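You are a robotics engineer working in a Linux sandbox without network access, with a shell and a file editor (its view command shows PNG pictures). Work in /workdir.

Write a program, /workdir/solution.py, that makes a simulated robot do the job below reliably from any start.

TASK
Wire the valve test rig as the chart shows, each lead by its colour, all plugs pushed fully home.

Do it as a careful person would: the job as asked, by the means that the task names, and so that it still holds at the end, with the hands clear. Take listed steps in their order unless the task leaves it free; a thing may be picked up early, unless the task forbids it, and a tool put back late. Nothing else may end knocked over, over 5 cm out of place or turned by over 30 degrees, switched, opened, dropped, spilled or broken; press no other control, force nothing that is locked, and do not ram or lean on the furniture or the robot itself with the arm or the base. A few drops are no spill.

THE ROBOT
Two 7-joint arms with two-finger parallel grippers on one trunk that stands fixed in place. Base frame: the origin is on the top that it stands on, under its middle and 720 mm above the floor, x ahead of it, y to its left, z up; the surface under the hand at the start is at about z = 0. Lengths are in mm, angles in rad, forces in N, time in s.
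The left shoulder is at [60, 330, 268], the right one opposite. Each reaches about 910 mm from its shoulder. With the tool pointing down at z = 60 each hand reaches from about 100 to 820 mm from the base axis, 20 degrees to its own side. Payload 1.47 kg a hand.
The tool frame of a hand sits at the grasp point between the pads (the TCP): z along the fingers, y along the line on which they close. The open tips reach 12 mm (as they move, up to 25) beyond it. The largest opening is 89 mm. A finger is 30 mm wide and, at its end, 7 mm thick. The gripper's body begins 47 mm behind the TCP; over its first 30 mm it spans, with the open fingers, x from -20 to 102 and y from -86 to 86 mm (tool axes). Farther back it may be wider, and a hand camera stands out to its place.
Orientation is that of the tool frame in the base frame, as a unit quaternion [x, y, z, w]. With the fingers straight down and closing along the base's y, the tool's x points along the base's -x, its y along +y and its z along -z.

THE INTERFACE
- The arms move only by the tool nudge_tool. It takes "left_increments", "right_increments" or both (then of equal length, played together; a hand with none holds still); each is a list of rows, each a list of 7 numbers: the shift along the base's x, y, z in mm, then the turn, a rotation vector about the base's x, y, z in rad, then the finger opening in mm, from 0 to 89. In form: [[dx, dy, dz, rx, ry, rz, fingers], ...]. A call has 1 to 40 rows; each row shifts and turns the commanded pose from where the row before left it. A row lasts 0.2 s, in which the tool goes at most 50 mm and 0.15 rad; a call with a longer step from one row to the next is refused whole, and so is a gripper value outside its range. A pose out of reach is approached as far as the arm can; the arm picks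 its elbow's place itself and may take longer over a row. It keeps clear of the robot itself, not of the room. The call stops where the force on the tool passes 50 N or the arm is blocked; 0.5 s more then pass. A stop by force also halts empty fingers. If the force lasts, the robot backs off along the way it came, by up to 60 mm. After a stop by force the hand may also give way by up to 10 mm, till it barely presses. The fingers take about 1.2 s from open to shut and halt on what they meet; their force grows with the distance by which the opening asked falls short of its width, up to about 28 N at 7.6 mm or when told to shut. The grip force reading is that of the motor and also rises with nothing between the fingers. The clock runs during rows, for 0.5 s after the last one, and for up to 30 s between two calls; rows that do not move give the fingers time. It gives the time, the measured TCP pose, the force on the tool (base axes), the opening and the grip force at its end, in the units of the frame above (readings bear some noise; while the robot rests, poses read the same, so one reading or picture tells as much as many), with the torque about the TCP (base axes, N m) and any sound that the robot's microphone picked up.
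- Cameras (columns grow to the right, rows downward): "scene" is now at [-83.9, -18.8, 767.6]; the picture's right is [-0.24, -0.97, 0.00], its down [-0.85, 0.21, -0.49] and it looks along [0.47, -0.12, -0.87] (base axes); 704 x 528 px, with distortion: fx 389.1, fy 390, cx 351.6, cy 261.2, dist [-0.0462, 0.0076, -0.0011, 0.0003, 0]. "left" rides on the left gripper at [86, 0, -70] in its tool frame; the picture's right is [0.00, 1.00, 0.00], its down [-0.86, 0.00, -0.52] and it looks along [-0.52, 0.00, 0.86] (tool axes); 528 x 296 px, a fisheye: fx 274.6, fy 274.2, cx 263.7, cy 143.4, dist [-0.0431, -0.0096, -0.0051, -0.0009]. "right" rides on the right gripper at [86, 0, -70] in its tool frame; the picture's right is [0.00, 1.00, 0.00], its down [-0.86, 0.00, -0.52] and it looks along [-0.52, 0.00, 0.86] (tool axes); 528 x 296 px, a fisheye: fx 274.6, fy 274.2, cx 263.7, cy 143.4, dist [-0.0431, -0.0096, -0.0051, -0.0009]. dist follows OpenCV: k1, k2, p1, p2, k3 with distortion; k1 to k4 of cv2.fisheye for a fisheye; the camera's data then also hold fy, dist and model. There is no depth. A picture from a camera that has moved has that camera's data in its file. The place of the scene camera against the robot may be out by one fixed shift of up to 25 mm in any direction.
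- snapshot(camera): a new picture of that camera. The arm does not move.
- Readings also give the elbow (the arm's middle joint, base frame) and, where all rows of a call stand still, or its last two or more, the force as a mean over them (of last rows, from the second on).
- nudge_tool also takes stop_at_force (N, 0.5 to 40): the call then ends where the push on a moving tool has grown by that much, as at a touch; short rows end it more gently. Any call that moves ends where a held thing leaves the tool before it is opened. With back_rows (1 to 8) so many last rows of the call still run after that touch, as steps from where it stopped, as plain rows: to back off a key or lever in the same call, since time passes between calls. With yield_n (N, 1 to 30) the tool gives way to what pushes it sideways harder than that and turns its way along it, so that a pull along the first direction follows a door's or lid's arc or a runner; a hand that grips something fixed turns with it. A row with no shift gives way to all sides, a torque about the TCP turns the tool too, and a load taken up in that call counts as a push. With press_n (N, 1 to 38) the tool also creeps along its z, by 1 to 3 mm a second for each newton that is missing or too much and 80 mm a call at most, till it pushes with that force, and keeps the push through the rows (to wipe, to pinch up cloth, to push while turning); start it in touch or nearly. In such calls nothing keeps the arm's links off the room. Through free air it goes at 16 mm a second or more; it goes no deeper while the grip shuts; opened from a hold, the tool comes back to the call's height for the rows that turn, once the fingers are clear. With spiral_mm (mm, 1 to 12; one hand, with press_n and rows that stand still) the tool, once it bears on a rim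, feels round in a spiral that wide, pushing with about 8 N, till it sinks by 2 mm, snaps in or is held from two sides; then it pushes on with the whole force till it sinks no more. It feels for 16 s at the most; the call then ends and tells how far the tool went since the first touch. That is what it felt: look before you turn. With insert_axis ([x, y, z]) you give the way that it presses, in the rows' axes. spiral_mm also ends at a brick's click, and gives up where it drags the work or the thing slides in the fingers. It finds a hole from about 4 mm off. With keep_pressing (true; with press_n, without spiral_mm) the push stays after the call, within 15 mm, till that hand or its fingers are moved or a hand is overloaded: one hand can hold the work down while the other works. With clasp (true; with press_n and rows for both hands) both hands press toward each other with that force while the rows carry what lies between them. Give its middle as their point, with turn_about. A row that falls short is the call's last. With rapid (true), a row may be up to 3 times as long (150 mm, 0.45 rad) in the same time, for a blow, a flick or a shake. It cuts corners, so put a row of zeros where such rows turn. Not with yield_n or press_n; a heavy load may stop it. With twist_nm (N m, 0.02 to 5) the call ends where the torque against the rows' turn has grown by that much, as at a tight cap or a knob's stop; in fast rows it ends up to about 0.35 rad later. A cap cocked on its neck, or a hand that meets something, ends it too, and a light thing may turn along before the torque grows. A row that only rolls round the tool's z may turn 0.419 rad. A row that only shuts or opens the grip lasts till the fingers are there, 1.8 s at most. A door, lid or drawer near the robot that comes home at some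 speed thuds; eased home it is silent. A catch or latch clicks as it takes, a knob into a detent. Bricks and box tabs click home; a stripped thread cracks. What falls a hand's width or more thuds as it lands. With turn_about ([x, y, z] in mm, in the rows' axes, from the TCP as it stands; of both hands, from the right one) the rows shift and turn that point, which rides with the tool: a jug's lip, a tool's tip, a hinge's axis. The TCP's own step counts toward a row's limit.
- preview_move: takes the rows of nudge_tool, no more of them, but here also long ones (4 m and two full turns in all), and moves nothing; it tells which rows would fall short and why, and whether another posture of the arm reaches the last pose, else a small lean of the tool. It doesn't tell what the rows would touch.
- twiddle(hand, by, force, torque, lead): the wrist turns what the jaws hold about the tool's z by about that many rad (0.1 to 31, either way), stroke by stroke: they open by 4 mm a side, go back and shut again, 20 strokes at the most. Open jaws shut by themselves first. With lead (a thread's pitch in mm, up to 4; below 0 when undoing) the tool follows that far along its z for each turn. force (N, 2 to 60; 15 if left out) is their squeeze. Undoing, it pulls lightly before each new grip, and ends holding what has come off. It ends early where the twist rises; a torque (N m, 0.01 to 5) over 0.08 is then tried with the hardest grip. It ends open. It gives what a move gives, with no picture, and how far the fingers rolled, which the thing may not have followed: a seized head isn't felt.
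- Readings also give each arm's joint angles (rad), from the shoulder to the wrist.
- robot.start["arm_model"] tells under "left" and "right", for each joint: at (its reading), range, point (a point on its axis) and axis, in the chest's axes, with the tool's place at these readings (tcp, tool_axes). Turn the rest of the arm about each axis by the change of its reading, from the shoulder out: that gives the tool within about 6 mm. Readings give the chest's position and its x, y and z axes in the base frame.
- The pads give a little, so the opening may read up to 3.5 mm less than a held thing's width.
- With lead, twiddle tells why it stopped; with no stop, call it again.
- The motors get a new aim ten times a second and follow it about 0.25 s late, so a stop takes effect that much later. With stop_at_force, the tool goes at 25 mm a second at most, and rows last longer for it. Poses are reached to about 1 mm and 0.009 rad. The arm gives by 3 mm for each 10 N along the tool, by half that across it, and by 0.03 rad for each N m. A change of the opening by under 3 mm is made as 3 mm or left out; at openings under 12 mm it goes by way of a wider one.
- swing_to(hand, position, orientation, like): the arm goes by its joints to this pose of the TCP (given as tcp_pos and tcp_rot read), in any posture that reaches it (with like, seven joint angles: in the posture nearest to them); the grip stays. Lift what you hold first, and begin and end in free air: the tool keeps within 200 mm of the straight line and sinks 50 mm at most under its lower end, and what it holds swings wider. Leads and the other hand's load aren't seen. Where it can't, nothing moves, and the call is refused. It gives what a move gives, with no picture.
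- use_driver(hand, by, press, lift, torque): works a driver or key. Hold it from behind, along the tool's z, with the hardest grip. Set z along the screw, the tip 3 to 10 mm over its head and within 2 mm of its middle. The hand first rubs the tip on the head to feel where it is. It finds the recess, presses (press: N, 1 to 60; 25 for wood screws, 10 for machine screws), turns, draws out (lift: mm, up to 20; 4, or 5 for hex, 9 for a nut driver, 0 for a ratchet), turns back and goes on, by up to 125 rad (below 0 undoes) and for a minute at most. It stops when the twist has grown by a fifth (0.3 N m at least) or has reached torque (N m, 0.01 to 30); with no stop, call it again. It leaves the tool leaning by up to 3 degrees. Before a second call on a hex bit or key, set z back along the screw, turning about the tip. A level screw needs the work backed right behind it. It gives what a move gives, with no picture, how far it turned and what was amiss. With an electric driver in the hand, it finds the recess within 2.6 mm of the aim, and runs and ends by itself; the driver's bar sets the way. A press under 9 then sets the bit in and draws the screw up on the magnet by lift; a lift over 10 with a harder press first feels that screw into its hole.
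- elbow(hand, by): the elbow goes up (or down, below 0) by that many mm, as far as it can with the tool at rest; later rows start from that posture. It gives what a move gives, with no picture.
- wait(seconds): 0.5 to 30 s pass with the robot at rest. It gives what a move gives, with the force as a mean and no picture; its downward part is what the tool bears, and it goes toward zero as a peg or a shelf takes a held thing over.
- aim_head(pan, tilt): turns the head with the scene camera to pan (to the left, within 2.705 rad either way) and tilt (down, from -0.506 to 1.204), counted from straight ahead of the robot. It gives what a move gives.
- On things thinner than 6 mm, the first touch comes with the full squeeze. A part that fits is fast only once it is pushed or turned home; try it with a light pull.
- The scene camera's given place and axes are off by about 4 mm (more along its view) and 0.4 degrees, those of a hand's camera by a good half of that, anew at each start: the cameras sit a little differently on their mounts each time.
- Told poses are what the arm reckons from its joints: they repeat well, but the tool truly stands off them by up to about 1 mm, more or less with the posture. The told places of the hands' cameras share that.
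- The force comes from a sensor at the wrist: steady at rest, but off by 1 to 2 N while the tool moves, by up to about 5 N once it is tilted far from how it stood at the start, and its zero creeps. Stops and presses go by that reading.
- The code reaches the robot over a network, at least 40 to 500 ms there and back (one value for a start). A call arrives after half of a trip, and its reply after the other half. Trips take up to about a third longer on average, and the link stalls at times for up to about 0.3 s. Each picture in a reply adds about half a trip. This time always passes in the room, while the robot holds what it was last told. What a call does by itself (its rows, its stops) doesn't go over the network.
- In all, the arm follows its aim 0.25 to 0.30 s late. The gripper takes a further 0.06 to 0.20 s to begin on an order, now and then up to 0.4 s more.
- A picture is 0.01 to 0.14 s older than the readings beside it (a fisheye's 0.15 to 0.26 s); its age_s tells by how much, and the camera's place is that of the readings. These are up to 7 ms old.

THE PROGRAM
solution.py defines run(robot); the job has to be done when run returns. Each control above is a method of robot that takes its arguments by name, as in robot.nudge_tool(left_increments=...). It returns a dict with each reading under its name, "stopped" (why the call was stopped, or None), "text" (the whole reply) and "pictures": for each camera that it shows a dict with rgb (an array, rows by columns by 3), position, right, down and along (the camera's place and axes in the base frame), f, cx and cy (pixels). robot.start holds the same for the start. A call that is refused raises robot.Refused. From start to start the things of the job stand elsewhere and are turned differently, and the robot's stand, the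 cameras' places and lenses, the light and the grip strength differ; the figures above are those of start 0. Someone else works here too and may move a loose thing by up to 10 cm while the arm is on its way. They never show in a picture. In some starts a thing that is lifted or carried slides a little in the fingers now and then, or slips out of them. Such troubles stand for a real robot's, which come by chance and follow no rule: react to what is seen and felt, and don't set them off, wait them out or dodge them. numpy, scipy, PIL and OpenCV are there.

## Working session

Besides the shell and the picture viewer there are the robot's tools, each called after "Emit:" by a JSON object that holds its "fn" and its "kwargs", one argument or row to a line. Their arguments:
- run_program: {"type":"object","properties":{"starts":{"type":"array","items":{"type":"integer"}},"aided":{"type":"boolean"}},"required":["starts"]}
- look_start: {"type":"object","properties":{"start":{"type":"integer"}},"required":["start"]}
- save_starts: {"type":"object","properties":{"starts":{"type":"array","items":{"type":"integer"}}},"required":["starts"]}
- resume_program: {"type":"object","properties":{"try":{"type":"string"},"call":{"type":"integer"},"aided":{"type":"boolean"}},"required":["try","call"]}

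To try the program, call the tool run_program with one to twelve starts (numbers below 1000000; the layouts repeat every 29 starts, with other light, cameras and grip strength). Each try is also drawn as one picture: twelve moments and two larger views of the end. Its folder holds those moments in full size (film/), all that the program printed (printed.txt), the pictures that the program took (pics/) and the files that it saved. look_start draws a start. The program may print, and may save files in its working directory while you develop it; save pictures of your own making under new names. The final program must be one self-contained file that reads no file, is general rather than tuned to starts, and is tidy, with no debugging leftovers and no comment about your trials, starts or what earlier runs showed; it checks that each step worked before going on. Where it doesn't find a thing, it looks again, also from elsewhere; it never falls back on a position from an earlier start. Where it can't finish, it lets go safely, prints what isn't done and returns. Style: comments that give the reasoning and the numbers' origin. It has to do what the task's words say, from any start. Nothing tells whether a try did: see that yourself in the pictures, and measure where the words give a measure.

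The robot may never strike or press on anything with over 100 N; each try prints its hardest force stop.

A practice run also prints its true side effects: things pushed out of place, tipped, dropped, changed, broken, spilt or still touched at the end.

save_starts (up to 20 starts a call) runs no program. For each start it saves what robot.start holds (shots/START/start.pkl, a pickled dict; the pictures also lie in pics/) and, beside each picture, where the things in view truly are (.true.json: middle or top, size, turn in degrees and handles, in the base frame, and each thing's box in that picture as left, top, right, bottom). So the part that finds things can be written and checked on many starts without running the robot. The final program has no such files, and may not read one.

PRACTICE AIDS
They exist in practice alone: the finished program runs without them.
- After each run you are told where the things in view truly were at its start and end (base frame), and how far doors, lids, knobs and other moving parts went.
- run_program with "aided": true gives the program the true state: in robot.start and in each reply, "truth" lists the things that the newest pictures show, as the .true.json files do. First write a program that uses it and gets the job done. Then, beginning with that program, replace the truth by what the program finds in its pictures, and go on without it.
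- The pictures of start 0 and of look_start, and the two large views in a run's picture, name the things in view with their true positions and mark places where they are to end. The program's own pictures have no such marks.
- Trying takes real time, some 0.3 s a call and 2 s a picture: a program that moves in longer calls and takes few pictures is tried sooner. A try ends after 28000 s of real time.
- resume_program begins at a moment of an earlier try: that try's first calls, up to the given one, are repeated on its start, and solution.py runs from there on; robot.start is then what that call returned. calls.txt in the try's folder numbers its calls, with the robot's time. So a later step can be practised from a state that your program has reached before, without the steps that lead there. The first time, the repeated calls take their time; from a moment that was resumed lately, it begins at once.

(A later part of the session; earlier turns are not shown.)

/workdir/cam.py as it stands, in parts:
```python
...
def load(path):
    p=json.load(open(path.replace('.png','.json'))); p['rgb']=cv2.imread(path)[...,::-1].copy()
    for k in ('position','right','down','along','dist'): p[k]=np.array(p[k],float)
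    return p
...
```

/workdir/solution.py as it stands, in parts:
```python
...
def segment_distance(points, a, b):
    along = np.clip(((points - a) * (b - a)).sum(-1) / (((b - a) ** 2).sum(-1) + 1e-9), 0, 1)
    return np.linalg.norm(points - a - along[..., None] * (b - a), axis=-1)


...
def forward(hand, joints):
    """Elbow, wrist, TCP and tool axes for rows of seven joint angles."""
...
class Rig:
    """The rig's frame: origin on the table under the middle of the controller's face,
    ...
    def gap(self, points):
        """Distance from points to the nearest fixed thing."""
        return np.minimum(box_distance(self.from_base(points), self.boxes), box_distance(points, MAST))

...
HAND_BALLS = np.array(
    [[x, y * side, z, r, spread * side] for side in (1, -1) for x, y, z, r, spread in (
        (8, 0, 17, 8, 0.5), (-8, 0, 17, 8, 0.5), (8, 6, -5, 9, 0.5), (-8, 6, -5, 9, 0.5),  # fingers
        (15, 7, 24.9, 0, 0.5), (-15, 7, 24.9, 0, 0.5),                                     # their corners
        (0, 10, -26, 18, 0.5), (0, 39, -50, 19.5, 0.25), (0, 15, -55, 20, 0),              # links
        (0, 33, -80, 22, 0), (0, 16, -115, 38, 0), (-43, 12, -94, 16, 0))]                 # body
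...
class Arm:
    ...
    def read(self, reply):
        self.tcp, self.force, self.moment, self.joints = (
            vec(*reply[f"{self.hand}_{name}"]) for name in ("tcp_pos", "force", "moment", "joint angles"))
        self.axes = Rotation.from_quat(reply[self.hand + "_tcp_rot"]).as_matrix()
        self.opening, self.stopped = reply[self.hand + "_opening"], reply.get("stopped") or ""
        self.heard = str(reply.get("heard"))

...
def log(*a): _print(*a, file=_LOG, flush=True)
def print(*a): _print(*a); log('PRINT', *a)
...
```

```bash
cd /workdir && cat > t54.py <<'EOF'
import sys,re,pickle,numpy as np
exec(open('solution.py').read().split('# ---- development only')[0])
np.set_printoptions(precision=1,suppress=True,linewidth=200)
for run_ in sys.argv[1:]:
    info=pickle.load(open(f'runs/{run_}/meta.pkl','rb'))['info']; rig=Rig(*info['rig'])
    last={}; out=[]; bows=[]
    for l in open(f'runs/{run_}/log.txt'):
        m=re.match(r'(\d+) t\d+ (\S+) ([lr]) (\w+).* op ([\d.]+) g .* Q ([-\d.,]+)',l)
        if not m: continue
        h={'l':'left','r':'right'}[m[3]]; q=np.array(m[6].split(','),float)
        if m[4]=='swing' and h in last:
            qs=np.linspace(last[h],q,11); _,_,t,ax=forward(h,qs)
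            bow=segment_distance(t,t[0],t[-1]).max()
            def g(t,a):
                b=t+(HAND_BALLS[:,:3]+HAND_BALLS[:,4:]*float(m[5])*Y)@a.T
                return (rig.gap(b)-HAND_BALLS[:,3]).min()
            gs=np.array([g(*x) for x in zip(t,ax)])
            if max(t[0,2],t[-1,2])<200: bows.append(bow)
            if gs.min()<6: print(run_,m[1],m[2],h,'bow %.1f'%bow,'gaps',gs[[0,-1]],'min %.1f'%gs.min(),t[0],t[-1])
        last[h]=q
    print(run_,'bow percentiles',np.percentile(bows,[50,90,99,100]))
EOF
python t54.py 026_start19 026_start9 026_start16 026_start22
```

```text
026_start19 26 approach<look_from right bow 41.0 gaps [16.3 78.4] min -5.7 [ 473.6 -487.9  470.3] [ 309.6 -331.2  250.2]
026_start19 37 park<look_from right bow 41.7 gaps [76.9 13.7] min -7.2 [ 311.1 -332.6  249.2] [ 474.2 -484.2  477.2]
026_start19 57 approach<take right bow 2.9 gaps [29.5  0.7] min 0.7 [ 340.9 -185.1  153. ] [ 340.9 -182.4  116.1]
026_start19 58 park<let_go right bow 6.7 gaps [ 0.7 56.1] min 0.7 [ 340.9 -182.4  116.1] [ 346.5 -186.5  185.9]
026_start19 77 approach<take right bow 5.7 gaps [30.4  4.6] min 0.0 [ 341.8 -184.6  154.7] [ 337.5 -183.   103.1]
026_start19 80 travel<take right bow 1.4 gaps [4.6 0.4] min 0.3 [ 337.5 -183.   103.1] [ 341.7 -182.2   55.3]
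026_start19 87 travel<tow right bow 1.6 gaps [ 5.1 52.2] min 5.1 [ 343.9 -181.4   55.8] [ 296.8 -173.2   52.5]
026_start19 97 park<let_go right bow 3.0 gaps [44.1  0. ] min 0.0 [ 300.4 -175.    53. ] [ 346.5 -185.9   54.4]
026_start19 98 park<let_go right bow 1.8 gaps [0.  1.5] min 0.0 [ 346.5 -185.9   54.4] [ 342.9 -185.6  105.7]
026_start19 99 park<let_go right bow 6.3 gaps [ 1.5 33.5] min 0.0 [ 342.9 -185.6  105.7] [ 338.7 -182.2  153.7]
026_start19 205 approach<take right bow 27.7 gaps [76.9 26.3] min -7.9 [ 463.2 -314.1  662.3] [ 423.9 -175.6  412.8]
026_start19 241 park<let_go right bow 0.8 gaps [4.2 2.6] min 2.6 [ 351.9 -301.4   85.4] [ 353.4 -300.6  101.8]
026_start19 242 park<let_go right bow 5.1 gaps [ 2.6 51.3] min 2.6 [ 353.4 -300.6  101.8] [ 309.1 -298.2  146. ]
026_start19 244 park<let_go right bow 32.1 gaps [105.6   3.5] min 3.5 [ 265.8 -300.3  191.4] [ 449.3 -366.6  370.9]
026_start19 245 park<let_go right bow 21.9 gaps [ 3.5 66.7] min -8.0 [ 449.3 -366.6  370.9] [ 466.5 -443.7  624.4]
026_start19 259 approach<take right bow 31.0 gaps [128.   -5.7] min -8.0 [ 434.6 -464.4  672. ] [ 461.4 -361.5  387.3]
026_start19 260 approach<take right bow 40.1 gaps [ -5.7 110.2] min -5.7 [ 461.4 -361.5  387.3] [ 265.9 -261.9  191.6]
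026_start19 300 park<let_go right bow 3.8 gaps [-1.2  0.5] min -1.2 [ 357.3 -253.8   85.7] [ 355.4 -255.6  104. ]
026_start19 301 park<let_go right bow 8.3 gaps [ 0.5 50.5] min 0.5 [ 355.4 -255.6  104. ] [ 310.2 -257.7  147. ]
026_start19 304 park<let_go right bow 29.2 gaps [  8.6 120. ] min -8.0 [ 443.8 -301.9  376.2] [ 434.9 -408.8  655.2]
026_start19 364 park<let_go left bow 2.0 gaps [ 3.5 81.6] min 3.5 [ 351.8 -115.8   84.4] [ 273.7 -117.1   95.1]
026_start19 468 park<let_go right bow 0.3 gaps [5.9 4.3] min 4.3 [ 349.8 -167.3   83.4] [ 351.2 -165.8  103.7]
026_start19 469 park<let_go right bow 2.7 gaps [ 4.3 53.5] min 4.3 [ 351.2 -165.8  103.7] [ 306.  -166.1  144.7]
026_start19 486 approach<take right bow 25.7 gaps [66.5 58. ] min 0.0 [ 458.8 -271.8  601.7] [ 392.6 -148.   352.9]
026_start19 520 park<let_go right bow 6.4 gaps [ 4.1 81.2] min 4.1 [ 351.6 -211.3   83.8] [ 274.3 -206.3   95.6]
026_start19 530 park<let_go right bow 26.3 gaps [57.6 66.9] min 0.0 [ 393.  -149.   355.1] [ 458.3 -273.8  601.3]
026_start19 607 park<let_go left bow 0.9 gaps [5.8 4.4] min 4.4 [347.6  -8.8  87.7] [349.   -5.3 102. ]
026_start19 608 park<let_go left bow 1.9 gaps [ 4.4 46.1] min 4.4 [349.   -5.3 102. ] [307.3  -3.6 144.4]
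026_start19 653 park<let_go right bow 0.2 gaps [2.6 2.2] min 2.2 [ 352.5 -371.5   86.5] [ 354.1 -369.   103.8]
026_start19 654 park<let_go right bow 3.2 gaps [ 2.2 47.6] min 2.2 [ 354.1 -369.   103.8] [ 308.6 -368.6  145.6]
026_start19 764 park<let_go left bow 0.4 gaps [3.7 5.1] min 3.5 [350.3  37.1  84. ] [349.7  37.9 102.4]
026_start19 765 park<let_go left bow 1.5 gaps [ 5.1 45.8] min 5.1 [349.7  37.9 102.4] [308.9  41.  145.3]
026_start19 818 park<let_go right bow 0.2 gaps [3.7 1.9] min 1.9 [ 351.3 -415.    85.3] [ 353.  -415.6  103.8]
026_start19 819 park<let_go right bow 2.4 gaps [ 1.9 46. ] min 1.9 [ 353.  -415.6  103.8] [ 309.2 -416.8  146.3]
026_start19 866 park<let_go left bow 0.2 gaps [5.4 3.3] min 3.3 [349.  128.1  85.1] [351.1 125.1 105.8]
026_start19 867 park<let_go left bow 2.2 gaps [ 3.3 60.8] min 3.3 [351.1 125.1 105.8] [304.7 127.7 144.9]
026_start19 913 park<let_go right bow 0.1 gaps [4.7 2. ] min 2.0 [ 352.3 -503.4   86.3] [ 354.8 -502.   102.1]
026_start19 914 park<let_go right bow 1.0 gaps [ 2.  45.9] min 2.0 [ 354.8 -502.   102.1] [ 310.9 -503.9  148. ]
026_start19 931 approach<take right bow 21.8 gaps [42.8 65.1] min -8.0 [ 481.6 -302.6  569.9] [ 388.2 -208.2  349. ]
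026_start19 965 park<let_go right bow 3.9 gaps [ 3.6 79. ] min 3.6 [351.7 -71.8  86.2] [275.9 -77.5  97.5]
026_start19 976 park<let_go right bow 22.6 gaps [65. 44.] min -8.0 [ 388.3 -206.3  349.3] [ 482.6 -307.6  571.8]
026_start19 1016 approach<look_from right bow 19.8 gaps [81.8 17.6] min -8.0 [ 462.4 -357.4  618.4] [ 435.7 -283.8  370.5]
026_start19 1025 park<look_from right bow 17.6 gaps [ 8.  62.3] min -8.0 [ 445.6 -286.6  373.2] [ 479.3 -358.6  608.3]
026_start19 bow percentiles [1.1 2.8 6.3 8.3]
026_start9 16 approach<look_from left bow 14.7 gaps [38.7 22.8] min 5.4 [383.5 365.2 293.9] [373.7 206.1 201.5]
026_start9 25 park<look_from left bow 16.4 gaps [22.3 47.9] min 3.7 [375.1 206.3 202.5] [381.9 374.3 302. ]
026_start9 57 approach<take left bow 2.1 gaps [48.9  3.8] min 3.8 [295.7 234.  145.2] [331.2 234.9 103.2]
026_start9 61 park<let_go left bow 3.0 gaps [0.2 4.7] min 0.0 [334.7 235.8  55.3] [330.4 236.2 100.6]
026_start9 62 park<let_go left bow 2.0 gaps [ 4.7 47.2] min 4.7 [330.4 236.2 100.6] [300.8 235.1 148.4]
026_start9 80 approach<take left bow 2.6 gaps [48.4  5. ] min 5.0 [297.9 233.4 147.4] [330.1 232.3 104.2]
026_start9 84 park<let_go left bow 5.7 gaps [4.5 0.9] min 0.0 [330.6 237.8  51. ] [334.1 236.6 103.8]
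026_start9 85 park<let_go left bow 1.6 gaps [ 0.9 48.5] min 0.9 [334.1 236.6 103.8] [296.7 236.  145.7]
026_start9 104 approach<take left bow 3.5 gaps [48.6  4.8] min 4.8 [298.5 231.5 146.7] [331.7 231.9 103.9]
026_start9 107 travel<take left bow 2.7 gaps [4.8 5.3] min 2.2 [331.7 231.9 103.9] [331.  228.2  54. ]
026_start9 137 approach<take right bow 1.8 gaps [42.   5.8] min 5.8 [304.2 -36.1 147.2] [341.9 -35.9 100.8]
026_start9 140 travel<take right bow 1.1 gaps [ 4.3 -0.2] min -0.2 [343.5 -35.6 104. ] [351.2 -36.2  55.9]
026_start9 147 travel<tow right bow 0.6 gaps [ 2.3 29.9] min 2.3 [348.2 -38.5  51.9] [317.4 -14.8  53.7]
026_start9 343 approach<take left bow 36.6 gaps [121.7   4.5] min -8.0 [431.8 355.7 711. ] [444.6 211.3 435.2]
026_start9 344 approach<take left bow 37.4 gaps [  4.5 160.7] min 4.5 [444.6 211.3 435.2] [248.  162.3 251.1]
026_start9 379 park<let_go left bow 7.2 gaps [ 4.6 79. ] min 4.6 [350.  177.2  85.9] [275.7 180.6  95.2]
026_start9 389 park<let_go left bow 37.7 gaps [157.7   4.6] min 4.6 [249.6 164.8 247.8] [444.9 209.6 435.9]
026_start9 390 park<let_go left bow 35.9 gaps [  4.6 122.9] min -8.0 [444.9 209.6 435.9] [431.1 353.9 712.5]
026_start9 407 approach<take left bow 21.0 gaps [42.  50.1] min -8.0 [469.9 283.7 586.6] [399.8 196.7 350.3]
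026_start9 423 park<let_go left bow 25.2 gaps [54.4 51.1] min -3.3 [395.4 188.9 351.4] [458.9 286.2 602.7]
026_start9 539 park<let_go left bow 0.2 gaps [2. 5.] min 2.0 [352.6  89.6  87.2] [349.9  91.1 102.3]
026_start9 540 park<let_go left bow 2.0 gaps [ 5.  51.7] min 5.0 [349.9  91.1 102.3] [307.4  89.1 145.6]
026_start9 589 park<let_go left bow 0.3 gaps [4.1 5.4] min 4.1 [349.  296.4  85.4] [347.8 295.4 102.3]
026_start9 590 park<let_go left bow 4.0 gaps [ 5.4 46.5] min 5.4 [347.8 295.4 102.3] [306.8 294.9 145.7]
026_start9 667 park<let_go right bow 0.4 gaps [2.  3.4] min 1.9 [352.4 -70.2  85.8] [351.7 -70.9 102.7]
026_start9 668 park<let_go right bow 2.4 gaps [ 3.4 47.1] min 3.4 [351.7 -70.9 102.7] [308.  -72.9 144.2]
026_start9 722 park<let_go left bow 0.2 gaps [4.2 4.8] min 4.0 [348.9 336.6  86.4] [349.8 339.3 104.8]
026_start9 723 park<let_go left bow 3.9 gaps [ 4.8 47.7] min 4.8 [349.8 339.3 104.8] [306.9 340.9 146.1]
026_start9 736 approach<take right bow 17.3 gaps [47.3 42.6] min 5.8 [ 417.6 -135.8  491. ] [518.  -82.6 570.6]
026_start9 781 park<let_go right bow 2.7 gaps [ 3.2 78.7] min 3.2 [ 350.3 -112.6   86.6] [ 274.9 -117.4   93.8]
026_start9 796 park<let_go right bow 16.2 gaps [42.5 46.2] min 3.3 [517.3 -82.3 570.4] [ 419.3 -136.4  487.5]
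026_start9 840 park<let_go left bow 0.1 gaps [3.9 3.7] min 3.7 [350.3 428.2  85.9] [350.5 427.7 104.1]
026_start9 841 park<let_go left bow 2.6 gaps [ 3.7 60.8] min 3.7 [350.5 427.7 104.1] [304.8 426.5 145.1]
026_start9 886 park<let_go right bow 0.4 gaps [2.8 3.3] min 2.6 [ 352.6 -197.    84.7] [ 352.1 -197.8  102.2]
026_start9 887 park<let_go right bow 3.4 gaps [ 3.3 45.8] min 3.3 [ 352.1 -197.8  102.2] [ 309.2 -196.5  147.6]
026_start9 899 approach<take left bow 22.9 gaps [72.9 12.8] min -8.0 [464.1 333.2 651.4] [437.5 270.6 394.9]
026_start9 908 park<let_go left bow 24.8 gaps [12.9 81. ] min -8.0 [437.6 272.5 397.4] [460.1 338.5 656. ]
026_start9 921 approach<take left bow 30.9 gaps [68.  39.1] min -4.0 [445.7 302.7 638.6] [410.9 173.8 369. ]
026_start9 963 park<let_go left bow 0.6 gaps [ 3.  35.3] min 3.0 [351.8 134.5  84.8] [318.8 133.8  94.9]
026_start9 974 park<let_go left bow 31.8 gaps [40.  68.4] min -4.3 [410.  174.1 372.1] [445.3 298.7 637.2]
026_start9 990 approach<take left bow 24.1 gaps [103.8  14.7] min -3.6 [497.3 382.4 647.6] [438.2 315.8 396.2]
026_start9 1016 park<let_go left bow 24.2 gaps [ 13.1 102.3] min -5.0 [439.7 314.8 400. ] [497.2 378.9 647.6]
026_start9 1032 approach<take left bow 23.3 gaps [45.7 41. ] min -8.0 [469.5 299.8 594.9] [408.1 206.  350.5]
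026_start9 1065 park<let_go left bow 7.2 gaps [ 4.3 82.5] min 4.3 [350.4 224.6  86.7] [272.4 227.4  93.9]
026_start9 1075 park<let_go left bow 23.2 gaps [42.2 45.8] min -8.0 [407.2 201.3 353.7] [468.6 296.8 597.4]
026_start9 1107 park<look_from left bow 17.1 gaps [36.9 40.4] min 2.7 [329.7 186.6 151.6] [374.8 348.4 253. ]
026_start9 bow percentiles [1.1 2.8 5.7 7.2]
026_start16 23 approach<look_from right bow 20.2 gaps [52.4 -5. ] min -5.0 [ 386.7 -444.3  313.8] [ 387.8 -260.7  201.3]
026_start16 24 approach<look_from right bow 3.4 gaps [-5.  13.7] min -6.7 [ 387.8 -260.7  201.3] [ 341.7 -269.8  149.2]
026_start16 48 travel<take left bow 3.0 gaps [15.8  5.6] min 5.1 [326.9 143.1 103.5] [331.1 146.8  54.2]
026_start16 139 park<let_go right bow 0.3 gaps [4.5 4.7] min 4.3 [350.5 -26.8  84.1] [350.2 -25.7 102.1]
026_start16 140 park<let_go right bow 1.8 gaps [ 4.7 52.2] min 4.7 [350.2 -25.7 102.1] [307.7 -23.7 147.5]
026_start16 188 park<let_go left bow 0.1 gaps [3.9 8.1] min 3.9 [ 351.5 -248.1   85. ] [ 347.3 -250.    99.7]
026_start16 276 park<let_go left bow 0.1 gaps [1.4 9.2] min 1.4 [ 353.8 -204.8   84.2] [ 345.9 -208.8  103.8]
026_start16 407 park<let_go right bow 0.3 gaps [5.2 7.5] min 5.2 [349.7 -69.   86.5] [347.7 -68.8 102.5]
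026_start16 459 park<let_go right bow 0.2 gaps [5.2 3.3] min 3.3 [ 350.  -118.    82.2] [ 351.9 -115.8  104.2]
026_start16 460 park<let_go right bow 2.6 gaps [ 3.3 49.8] min 3.3 [ 351.9 -115.8  104.2] [ 310.2 -117.   146.8]
026_start16 505 park<let_go left bow 0.1 gaps [6.7 4.5] min 4.5 [ 348.6 -159.4   81.9] [ 350.8 -157.6   99.4]
026_start16 506 park<let_go left bow 1.1 gaps [ 4.5 49.8] min 4.5 [ 350.8 -157.6   99.4] [ 309.2 -156.4  144.5]
026_start16 756 park<let_go left bow 0.2 gaps [3.7 4.8] min 3.7 [349.5  92.2  82.5] [349.9  90.9 102.4]
026_start16 757 park<let_go left bow 1.9 gaps [ 4.8 47.5] min 4.8 [349.9  90.9 102.4] [307.3  87.5 146.1]
026_start16 810 park<let_go right bow 0.3 gaps [7.6 3.4] min 3.4 [ 346.5 -366.2   84.6] [ 350.6 -366.5  103.5]
026_start16 811 park<let_go right bow 4.3 gaps [ 3.4 49.5] min 3.4 [ 350.6 -366.5  103.5] [ 304.5 -365.4  144.9]
026_start16 857 park<let_go left bow 0.2 gaps [5.2 5.3] min 5.1 [349.4 178.1  85. ] [349.3 178.2 102.6]
026_start16 858 park<let_go left bow 2.5 gaps [ 5.3 59.7] min 5.3 [349.3 178.2 102.6] [307.1 176.2 146.2]
026_start16 903 park<let_go right bow 0.1 gaps [3.7 6.4] min 3.7 [ 351.7 -451.6   85.4] [ 349.1 -456.   102.6]
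026_start16 948 park<let_go left bow 0.5 gaps [4.7 3.7] min 3.7 [348.4  42.   86.8] [349.5  44.2 104. ]
026_start16 949 park<let_go left bow 2.1 gaps [ 3.7 47.7] min 3.7 [349.5  44.2 104. ] [305.6  44.3 147.3]
026_start16 bow percentiles [ 1.1  2.5 11.  22.5]
026_start22 44 approach<take left bow 1.5 gaps [48.1  1.1] min 1.1 [353.4  37.1 147.4] [389.   37.6 104.7]
026_start22 47 travel<take left bow 0.9 gaps [1.1 2.2] min 0.7 [388.9  35.  104.5] [387.8  31.6  56.5]
026_start22 106 park<let_go right bow 0.4 gaps [4.  4.8] min 4.0 [399.9  75.1  85.2] [399.  75. 104.]
026_start22 107 park<let_go right bow 1.4 gaps [ 4.8 52.8] min 4.8 [399.  75. 104.] [355.8  73.3 146.9]
026_start22 155 park<let_go left bow 0.2 gaps [ 2.7 -0.2] min -0.2 [ 400.8 -147.6   81. ] [ 403.9 -147.1  104.6]
026_start22 156 park<let_go left bow 1.2 gaps [-0.2 52.8] min -0.2 [ 403.9 -147.1  104.6] [ 354.4 -149.3  144.6]
026_start22 206 park<let_go left bow 0.2 gaps [5.2 7.4] min 5.2 [ 398.4 -106.1   82.6] [ 396.1 -109.   103.4]
026_start22 258 park<let_go right bow 0.7 gaps [-0.6  3. ] min -0.6 [404.6 -15.4  84.1] [400.9 -15.4 102.2]
026_start22 259 park<let_go right bow 1.2 gaps [ 3.  51.4] min 3.0 [400.9 -15.4 102.2] [356.7 -15.3 145.5]
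026_start22 303 park<let_go left bow 0.4 gaps [7.1 4.7] min 4.7 [396.7 -60.   82.4] [399.  -61.7 103.7]
026_start22 304 park<let_go left bow 2.1 gaps [ 4.7 51.5] min 4.7 [399.  -61.7 103.7] [356.4 -57.4 145.3]
026_start22 383 approach<take right bow 18.1 gaps [58.7  3.6] min 3.6 [ 587.  -490.4  215.9] [ 458.4 -387.3  163.6]
026_start22 384 approach<take right bow 9.7 gaps [  3.6 149.4] min 0.0 [ 458.4 -387.3  163.6] [ 241.3 -321.4  190.5]
026_start22 391 park<let_go right bow 8.9 gaps [149.5   5.6] min 0.7 [ 241.4 -322.1  190.8] [ 454.2 -393.8  160.6]
026_start22 392 park<let_go right bow 18.2 gaps [ 5.6 55.9] min 5.6 [ 454.2 -393.8  160.6] [ 585.8 -494.1  213.3]
026_start22 394 park<let_go right bow 18.5 gaps [10.4 44.1] min 4.6 [ 558.2 -591.6  270.7] [ 441.4 -562.6  317.9]
026_start22 446 park<let_go left bow 0.3 gaps [5.2 3.1] min 3.1 [397.5 189.5  82.5] [401.  190.6 104.4]
026_start22 447 park<let_go left bow 2.8 gaps [ 3.1 46.8] min 3.1 [401.  190.6 104.4] [357.4 190.4 146.1]
026_start22 560 park<let_go left bow 0.2 gaps [5.8 1.6] min 1.6 [398.5 277.5  84.5] [402.5 277.8 104.2]
026_start22 561 park<let_go left bow 3.0 gaps [ 1.6 59.7] min 1.6 [402.5 277.8 104.2] [355.9 280.1 145.2]
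026_start22 669 travel<take left bow 2.9 gaps [26.2  5.7] min 5.7 [365.2 341.1 101.8] [369.6 342.   54.2]
026_start22 698 park<let_go left bow 0.3 gaps [4.5 4.6] min 4.3 [398.1 143.6  86. ] [398.1 144.1 101.4]
026_start22 699 park<let_go left bow 2.2 gaps [ 4.6 47.3] min 4.6 [398.1 144.1 101.4] [355.3 142.8 147.3]
026_start22 745 park<let_go right bow 0.4 gaps [4.7 0.6] min 0.6 [ 398.6 -354.6   82.5] [ 402.5 -353.1  103.4]
026_start22 746 park<let_go right bow 3.9 gaps [ 0.6 44.8] min 0.6 [ 402.5 -353.1  103.4] [ 358.1 -351.8  146.7]
026_start22 789 park<let_go left bow 0.2 gaps [4.  5.7] min 4.0 [399.6  28.8  87.5] [398.2  27.  102.3]
026_start22 790 park<let_go left bow 1.8 gaps [ 5.7 56.1] min 5.7 [398.2  27.  102.3] [351.1  27.  144.1]
026_start22 835 park<let_go left bow 0.1 gaps [-0.7  3.3] min -0.7 [ 402.7 -220.2   86.8] [ 400.3 -219.4  100.9]
026_start22 836 park<let_go left bow 1.0 gaps [ 3.3 43.9] min 3.3 [ 400.3 -219.4  100.9] [ 360.  -222.   150.8]
026_start22 934 park<let_go right bow 0.3 gaps [4.5 0. ] min 0.0 [ 397.3 -264.1   84.3] [ 401.5 -264.6  105.1]
026_start22 935 park<let_go right bow 3.3 gaps [ 0.  44.4] min 0.0 [ 401.5 -264.6  105.1] [ 357.4 -266.4  147.6]
026_start22 bow percentiles [1.  2.2 6.2 9.7]
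```

```bash
cd /workdir && cp -r src src_v4 && cat ed.py && grep -n "hovering\|HOVER\|LOW" src/[a-w]*.py fake.py | grep -v JOINT_LOW
```

```text
def sub(f,*pairs):
    s=open(f).read()
    for a,b in pairs:
        assert s.count(a)==1,(f,a,s.count(a)); s=s.replace(a,b)
    open(f,'w').write(s)
def between(f,a,b):
    s=open(f).read(); i=s.index(a); return s[i:s.index(b,i)]
src/h_job.py:6:HOVER = 75.0                # lift over the grip for looking and carrying
src/h_job.py:7:LOW = 25.0                  # lift for a last look; the fingertips pass over other leads here
src/h_job.py:24:def hovering(grip):
src/h_job.py:26:    return [moved(grip, HOVER * Z), moved(grip, LOW * Z), grip]
src/h_job.py:229:        lifted, final = moved(grip, HOVER * Z), self.before_socket(end, seat)
src/h_job.py:249:                if self.plan(arm, hovering(grip))]
src/h_job.py:254:                        self.way_in(arm, hovering(grip) + route)
src/h_job.py:265:                if hand_gap(self.rig, grip, stretch.opening(grip)) > 2.5 and self.way_in(arm, hovering(grip)):
src/h_job.py:333:                if hand_gap(self.rig, drop) > 5 and self.way_in(arm, hovering(grip) + self.tow_route(grip, drop)):
src/h_job.py:339:        return [moved(pose, LOW * Z) for pose in (grip, halfway, drop)] + [drop]
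src/h_job.py:390:        self.approach(arm, hovering(grip) + then)
src/h_job.py:404:                self.travel(arm, [moved(grip, LOW * Z)], [grip] + then)
src/h_job.py:418:        arm.nudge(LOW * Z, step=8, stop_at_force=8)
src/h_job.py:521:                     if self.way_in(arm, hovering(grip) + route))
src/h_job.py:525:        self.travel(arm, [moved(grip, HOVER * Z)] + route[1:-2], self.before_socket(end, seat))
src/h_job.py:530:        arm.nudge(LOW * Z, step=12)
src/h_job.py:552:        if fingertips(arm.pose)[2] < LOW - 5:
src/h_job.py:553:            arm.nudge(LOW * Z, step=12)
```

```bash
cd /workdir && cat src/d_plug.py src/f_leads.py
```

```text
# ------------------------------------------------------------------------------ the plugs

# A plug is a black cone, a round body and a pin; its place is the middle of the body.
CONE, BODY = 10.0, 28.0
RADIUS = {"red": 7.0, "teal": 7.0, "yellow": 7.0, "black": 8.0}
PIN = {"red": 10.0, "teal": 14.0, "yellow": 14.0, "black": 30.0}
CABLE_RADIUS = 3.0
OPEN, SHUT = 24.0, 0.0      # at OPEN the fingers fit between sockets 45 mm apart
CORNER = vec(15.0, 0.0, 24.9)       # the fingertips' rear corner, lowest when the hand leans
GRIP_BACK = 19.5                    # it goes this far behind the body's middle, which leaves
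#                                     4 mm of the body before the fingers


def grip_pose(point, yaw, tilt, roll=0.0):
    """The hand's pose with the fingertips' lowest corner on the table at a point."""
    return np.r_[point * (1, 1, 0) - tool_axes(yaw, tilt, roll) @ CORNER, yaw, tilt, roll]


def fingertips(pose):
    return pose[:3] + tool_axes(*pose[3:]) @ CORNER


class Piece:
    """A round part of a lead that the fingers can take."""

    def __init__(self, colour, centre, axis, fit=1.0):
        self.colour, self.centre, self.axis, self.fit = colour, centre, axis, fit
        self.yaw = np.arctan2(axis[1], axis[0])


class Plug(Piece):
    @property
    def tail(self):
        """Where the cable begins."""
        return self.centre - (BODY / 2 + CONE) * self.axis

    def grip(self, yaw, tilt):
        """The pose that takes it, with the hand turned as nearly to yaw as may be."""
        return grip_pose(self.centre - GRIP_BACK * self.axis, yaw + wrap(self.yaw - yaw), tilt)

    def opening(self, grip):
        return OPEN

    def fills(self, opening):
        return abs(opening - 2 * RADIUS[self.colour]) < 1.5

    def find_again(self, view, reach):
        """The same plug in a close view, or None."""
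        shifts = np.arange(-reach, reach + 1, 3)
        near = [seen for seen in find_plugs(view, self.colour, self.centre + grid(shifts, shifts, [0]))
                if seen.axis @ self.axis > 0.8]
        return max(near, default=None,
                   key=lambda seen: seen.fit - np.linalg.norm(seen.centre - self.centre) / 100)

    def hemmed_in(self, view):
        """Whether a close view shows a lead where a finger comes down, or across the pin."""
        def covered(along, aside):
            points = self.centre * (1, 1, 0) + grid(along, aside, [CABLE_RADIUS]) @ turn(Z, self.yaw).T
            return (np.max([view.shade(colour, points) for colour in RADIUS], 0) > 0.6).sum()

        finger = np.arange(RADIUS[self.colour] + 3.5, 18, 2)
        pin = np.arange(4, BODY / 2 + PIN[self.colour], 2)
        return (covered(np.arange(-19, 4, 2), np.r_[-finger, finger]) > 4
                or all(covered(pin, side * finger[:2]) > 1 for side in (1, -1)))


class Stretch(Piece):
    """As much of a cable as the fingers are wide."""

    def grip(self, yaw, tilt):
        """The pose that takes it. An upright hand has its fingertips' whole edge at the cable, and
        must turn along it. A leaning hand pinches with their corners, and may stand askew."""
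        if tilt < 0.3:
            yaw += wrap(2 * (self.yaw - yaw)) / 2
        return grip_pose(self.centre - 1.6 / np.tan(tilt) * heading(yaw), yaw, tilt)

    def opening(self, grip):
        return 17 + 12 * abs(np.sin(grip[3] - self.yaw))

    def fills(self, opening):
        return 1.5 < opening < 12       # the pads give round something so thin; two may come along

    def find_again(self, view, reach):
        """The same cable in a close view, or None: its colour in a line, and none beside it."""
        def placed(aside, twist):
            across = np.cross(Z, self.axis)
            return self.centre + np.multiply.outer(aside, across), turn(Z, twist) @ self.axis

        def fit(places):
            centre, axis = placed(*places.T)
            line = centre[:, None] + np.arange(-12, 13, 4)[:, None] * axis[:, None]
            shade = [view.shade(self.colour, line + aside * np.cross(Z, axis)[:, None]).mean(1)
                     for aside in (-5.5, -1.8, 1.8, 5.5)]
            return np.dot([-0.4, 0.5, 0.5, -0.4], shade) - abs(places[:, 0]) / 150

        places = grid(np.arange(-reach, reach + 1), np.arange(-0.5, 0.51, 0.1))
        best, score = climb(fit, places[fit(places).argmax()], (0.4, 0.04), 2)
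        return Stretch(self.colour, *placed(*best)) if score > 0.35 else None


class Body(Stretch):
    """A plug's body, pinched like a cable in order to move it. The fingers turn it straight."""

    def __init__(self, plug):
        super().__init__(plug.colour, plug.centre - 6 * plug.axis, plug.axis)
        self.plug = plug

    def opening(self, grip):
        return 22 + 28 * abs(np.sin(grip[3] - self.yaw))

    def fills(self, opening):
        return 11 < opening < 22

    def find_again(self, view, reach):
        plug = self.plug.find_again(view, reach)
        return plug and Body(plug)


def plug_fit(view, colour, centre, axis, edge):
    """How well plugs with these rows of middles and axes fit a view: about 1 where the colour
    fills the body's outline to edge mm from its rim and ends there, with the cable behind."""
    r, half = RADIUS[colour], BODY / 2
    sight = unit(centre - view.position)
    across = np.cross(axis, sight)
    sine = np.maximum(np.linalg.norm(across, axis=-1, keepdims=True), 0.3)
    across, slant = across / sine, (axis * sight).sum(-1, keepdims=True) / sine

    def shade(along, aside, paint=colour):
        """Mean of a paint over points along the axis, on a line that runs aside of it."""
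        along = np.broadcast_to(along, (len(centre), np.shape(along)[-1]))
        return view.shade(paint, (centre + aside * across)[:, None]
                          + along[..., None] * axis[:, None]).mean(1)

    def bulge(aside):
        """Seen at a slant, the body's upper side lies this much farther along the axis."""
        return slant * np.sqrt(r * r - aside * aside)

    span, shoulder_line = np.linspace(-1, 1, 5) * (half - edge / sine), r - 1.3
    inside = np.array([shade(span + bulge(t), t) for t in (edge - r, 0, r - edge)])
    beside = np.mean([shade([-11, -4, 4, 11], t) for t in (-r - edge, r + edge)], 0)
    beyond = np.mean([shade(vec(-1, 1) * (half + abs(bulge(t)) + edge / sine), t)
                      for t in (-shoulder_line, shoulder_line)], 0)
    fit = (inside.mean(0) + inside.min(0)) / 2 - 0.8 * beside - 0.4 * beyond
    rear, front = (way * (half + np.maximum(way * bulge(0), 0)) for way in (-1, 1))
    cone = np.mean([shade(rear - vec(3, 6), t, "black") - shade(front + vec(3, 6), t, "black")
                    for t in (-2.5, 0, 2.5)], 0)
    cable = shade(-vec(28, 32, 36), 0, colour + " cable")
    pin = half + PIN[colour] * vec(0.35, 0.6, 0.85)
    pin = shade(pin, 0, "metal") - shade(-pin, 0, "metal")
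    return 0.7 * fit + 0.1 * (cone + cable + pin)


def find_plugs(view, colour, spots):
    """The plugs of a colour that lie on the table at any of these spots, 3 mm apart."""
    def fit(edge):
        def score(places):
            x, y, yaw = places.T
            return plug_fit(view, colour, np.c_[x, y, 0 * x + RADIUS[colour]],
                            np.c_[np.cos(yaw), np.sin(yaw), 0 * x], edge)
        return score

    spots = spots * (1, 1, 0) + RADIUS[colour] * Z
    spots = spots[view.shade(colour, spots) > 0.5]
    yaws = np.arange(24) * np.pi / 12
    places = np.c_[np.repeat(spots[:, :2], len(yaws), 0), np.tile(yaws, len(spots))]
    scores = fit(2.6)(places) if len(places) else np.zeros(0)
    found = []
    while len(scores) and scores.max() > 0.3:
        place = places[scores.argmax()]
        scores[np.linalg.norm(places[:, :2] - place[:2], axis=1) < 13] = 0
        edge = np.clip(1.3 * view.pixel_size(np.r_[place[:2], 0]), 1.0, 2.6)
        (x, y, yaw), score = max((climb(fit(edge), place + flip * Z, (1.2, 1.2, 0.1))
                                  for flip in (0, np.pi)), key=lambda result: result[1])
        found.append(Plug(colour, vec(x, y, RADIUS[colour]), heading(yaw), score))
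    # A plug has some mat round it, and two fits to the same patch of the picture are one plug.
    kept = []
    for plug in sorted(found, key=lambda plug: -plug.fit):
        sight = unit(plug.centre - view.position)
        ring = plug.centre + 24 * turn(Z, yaws) @ X
        if plug.fit > 0.42 and view.shade("mat", ring).mean() > 0.15 and not any(
                segment_distance(*[np.cross(point - other.centre, sight) for point in
                                   (plug.centre, other.tail, other.centre + 20 * other.axis)]) < 11
                for other in kept):
            kept.append(plug)
    return kept


# ------------------------------------------------------------------------------ the leads

# The mat in the rig's frame, as a grid of spots 3 mm apart.
MAT_X, MAT_Y = np.arange(-435, 150, 3), np.arange(-588, 589, 3)
CABLE_SPAN = 305.0          # the tails lie this far apart with the cable still in waves


class End:
    """One end of a row of the chart: a socket, and the plug that belongs in it."""

    def __init__(self, name, at_port):
        self.name, self.at_port = name, at_port
        self.place, self.colour = SOCKETS[name]
        self.mate = None            # the other end of the lead
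        self.plug = None            # where the plug was last seen
        self.loose = False          # the latest survey showed it on the table
        self.seated = False
        self.doubtful = False       # it was seated, but does not look so
        self.usual_fit = None       # how well it showed in its socket at first
        self.awkward = False        # it could not be gripped where it lies
        self.tried = []             # the grips with which it was tackled

    @property
    def box(self):
        """The room that the seated plug takes, in the rig's frame."""
        return vec(0, self.place, SOCKET_HEIGHT) + [[-BODY - CONE, -8, -8], [0, 8, 8]]


def seat_fit(rig, views, end):
    """How well some distant views show an end's plug in its socket."""
    centres = rig.socket(end.name) - np.outer(BODY / 2 + np.arange(-4, 5), rig.inward)
    axes = np.tile(rig.inward, (len(centres), 1))
    return np.mean([plug_fit(view, end.colour, centres, axes, 2.3) for view in views], 0).max()


def looks_home(rig, view, end):
    """Whether a close view from behind and above shows the rear of an end's plug within 3 mm of
    where it belongs. A coloured plug is marked there by its cone, a black one by its shoulders."""
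    out, aside = grid(np.arange(-6, 16.1, 0.5), np.arange(-2, 3)).T
    rear = rig.socket(end.name) - np.outer(BODY + out, rig.inward) + np.outer(aside, rig.axes[:, 1])
    axes = [rig.inward, unit(np.cross(rig.inward, rear[0] - view.position))]

    def shade(paint, along, half_width):
        return view.shade(paint, rear[:, None] + grid(along, (-half_width, half_width)) @ axes).mean(1)

    if end.colour == "black":
        fit = shade("black", (-1.5, 0.5, 2.5), 6.5) - shade("black", (-6.5, -8.5, -10.5), 6.5)
    else:
        fit = shade("black", np.arange(-7, 2, 2), 1.5) + (
            shade(end.colour, (7, 11, 15), 3) - shade("black", (6, 8, -13, -15), 1.5) - 1) / 2
    return fit.max() > 0.45 and out[fit.argmax()] <= 3


class Table:
    """What several views show on the mat: the loose plugs and the cables' courses."""

    def __init__(self, rig, views):
        self.rig, self.views = rig, views
        self.spots = rig.to_base(grid(MAT_X, MAT_Y, [CABLE_RADIUS]))
        self.covers, self.traces = {}, {}

    def index(self, points):
        """The numbers of the spots under some points."""
        x, y, _ = np.moveaxis(self.rig.from_base(points), -1, 0)
        return np.ravel_multi_index(np.round([(x - MAT_X[0]) / 3, (y - MAT_Y[0]) / 3]).astype(int),
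                                    (len(MAT_X), len(MAT_Y)), mode="clip")

    def sees(self, view, plug):
        return view.shows(plug.centre) and self.rig.in_sight(view, plug.centre[None])[0]

    def plugs(self, colour):
        """The loose plugs of a colour, the surest first. A near view counts for more. A find is
        doubted where a later, close view shows the place, and on the rig's plate, where the
        sockets look much the same."""
        found = []
        for count, view in enumerate(self.views, 1):
            for plug in find_plugs(view, colour, self.spots):
                if self.rig.gap(plug.centre) < RADIUS[colour] or any(
                        later.pixel_size(plug.centre) < 0.9 and self.sees(later, plug)
                        for later in self.views[count:]):
                    plug.fit -= 0.25
                if plug.fit > 0.3 and self.sees(view, plug):
                    found.append((plug.fit - view.pixel_size(plug.centre) / 15, plug))
        kept = []
        for _, plug in sorted(found, key=lambda entry: -entry[0]):
            if all(np.linalg.norm(plug.centre - other.centre) > (24 if plug.axis @ other.axis > 0.7
                                                                 else 15) for other in kept):
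                kept.append(plug)
        return kept

    def cover(self, colour):
        """How surely a lead of this colour lies on each spot."""
        if colour not in self.covers:
            cover = self.covers[colour] = np.zeros(len(self.spots))
            for view in self.views:
                shade = view.shade(colour + " cable", self.spots)
                hits = np.flatnonzero(shade > np.maximum(cover, 0.1))
                hits = hits[self.rig.in_sight(view, self.spots[hits])]
                cover[hits] = shade[hits]
        return self.covers[colour]

    def tolls(self, plug):
        """For each spot the cheapest way from a plug's tail, as its toll and the spot before.
        A step is nearly free along the plug's colour, and costs its length in mm elsewhere."""
        key = plug.colour, self.index(plug.tail)
        if key not in self.traces:
            toll = 0.03 + ramp(self.cover(plug.colour), 0.6, 0.1)
            index = np.arange(len(toll)).reshape(len(MAT_X), -1)
            a, b = (np.concatenate([part.ravel() for part in parts]) for parts in (
                (index[1:], index[:, 1:], index[1:, 1:], index[1:, :-1]),
                (index[:-1], index[:, :-1], index[:-1, :-1], index[:-1, 1:])))
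            length = np.linalg.norm(self.spots[a] - self.spots[b], axis=1)
            graph = sparse.csr_matrix((length * (toll[a] + toll[b]) / 2, (a, b)), (len(toll),) * 2)
            self.traces[key] = csgraph.dijkstra(graph, False, key[1], return_predecessors=True)
        return self.traces[key]

    def course(self, plug, goal):
        """The cable's likeliest course from a plug's tail to a point."""
        before, course = self.tolls(plug)[1], [self.index(goal)]
        while before[course[-1]] >= 0:
            course.append(before[course[-1]])
        return ndimage.gaussian_filter1d(self.spots[course[::-1]], 2, axis=0, mode="nearest")

    def room(self, plug, course):
        """For each spot the distance to anything but this plug and its cable."""
        def distance(marked):
            return 3 * ndimage.distance_transform_edt(~marked.reshape(len(MAT_X), -1)).ravel()

        own = np.zeros(len(self.spots), bool)
        own[self.index(course)] = True
        apart = np.minimum(distance(own), segment_distance(
            self.spots, plug.tail, plug.centre + 20 * plug.axis) - 6)
        return distance(np.any([(self.cover(colour) > 0.5) & (apart > (12 if colour == plug.colour else 6))
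                                for colour in RADIUS], 0))


def match_plugs(table, ends):
    """Tells the loose plugs of one colour to its open ends: by the cables that join them, by
    where each end was last seen, and at first by nearness to the sockets."""
    wanted = [end for end in ends if not end.seated]
    plugs = table.plugs(ends[0].colour)[:len(wanted) + 1]

    def doubt(choice):
        total, chosen = 0.0, {end: end.plug for end in ends}
        for end, plug in zip(wanted, choice):
            chosen[end] = plug
            if plug is None:
                total += 1.2
                continue
            total += np.linalg.norm(plug.centre - table.rig.socket(end.name)) / 600 - 3 * plug.fit
            if end.plug is not None and end.plug.fit > 0.5:
                total += min(np.linalg.norm(plug.centre - end.plug.centre) / 200, 1.0)
        for a, b in ((chosen[end], chosen[end.mate]) for end in ends if end.at_port):
            if a is not None and b is not None:
                total += min(table.tolls(a)[0][table.index(b.tail)] / 100, 1.2)
                total += 4.0 * (np.linalg.norm(a.tail - b.tail) > CABLE_SPAN + 45)
        return total

    choices = dict.fromkeys(permutations(plugs + [None] * len(wanted), len(wanted)))
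    for end, plug in zip(wanted, min(choices, key=doubt)):
        end.loose = plug is not None
        if end.loose:
            end.awkward &= end.plug is not None and np.linalg.norm(plug.centre - end.plug.centre) < 12
            end.plug = plug
```

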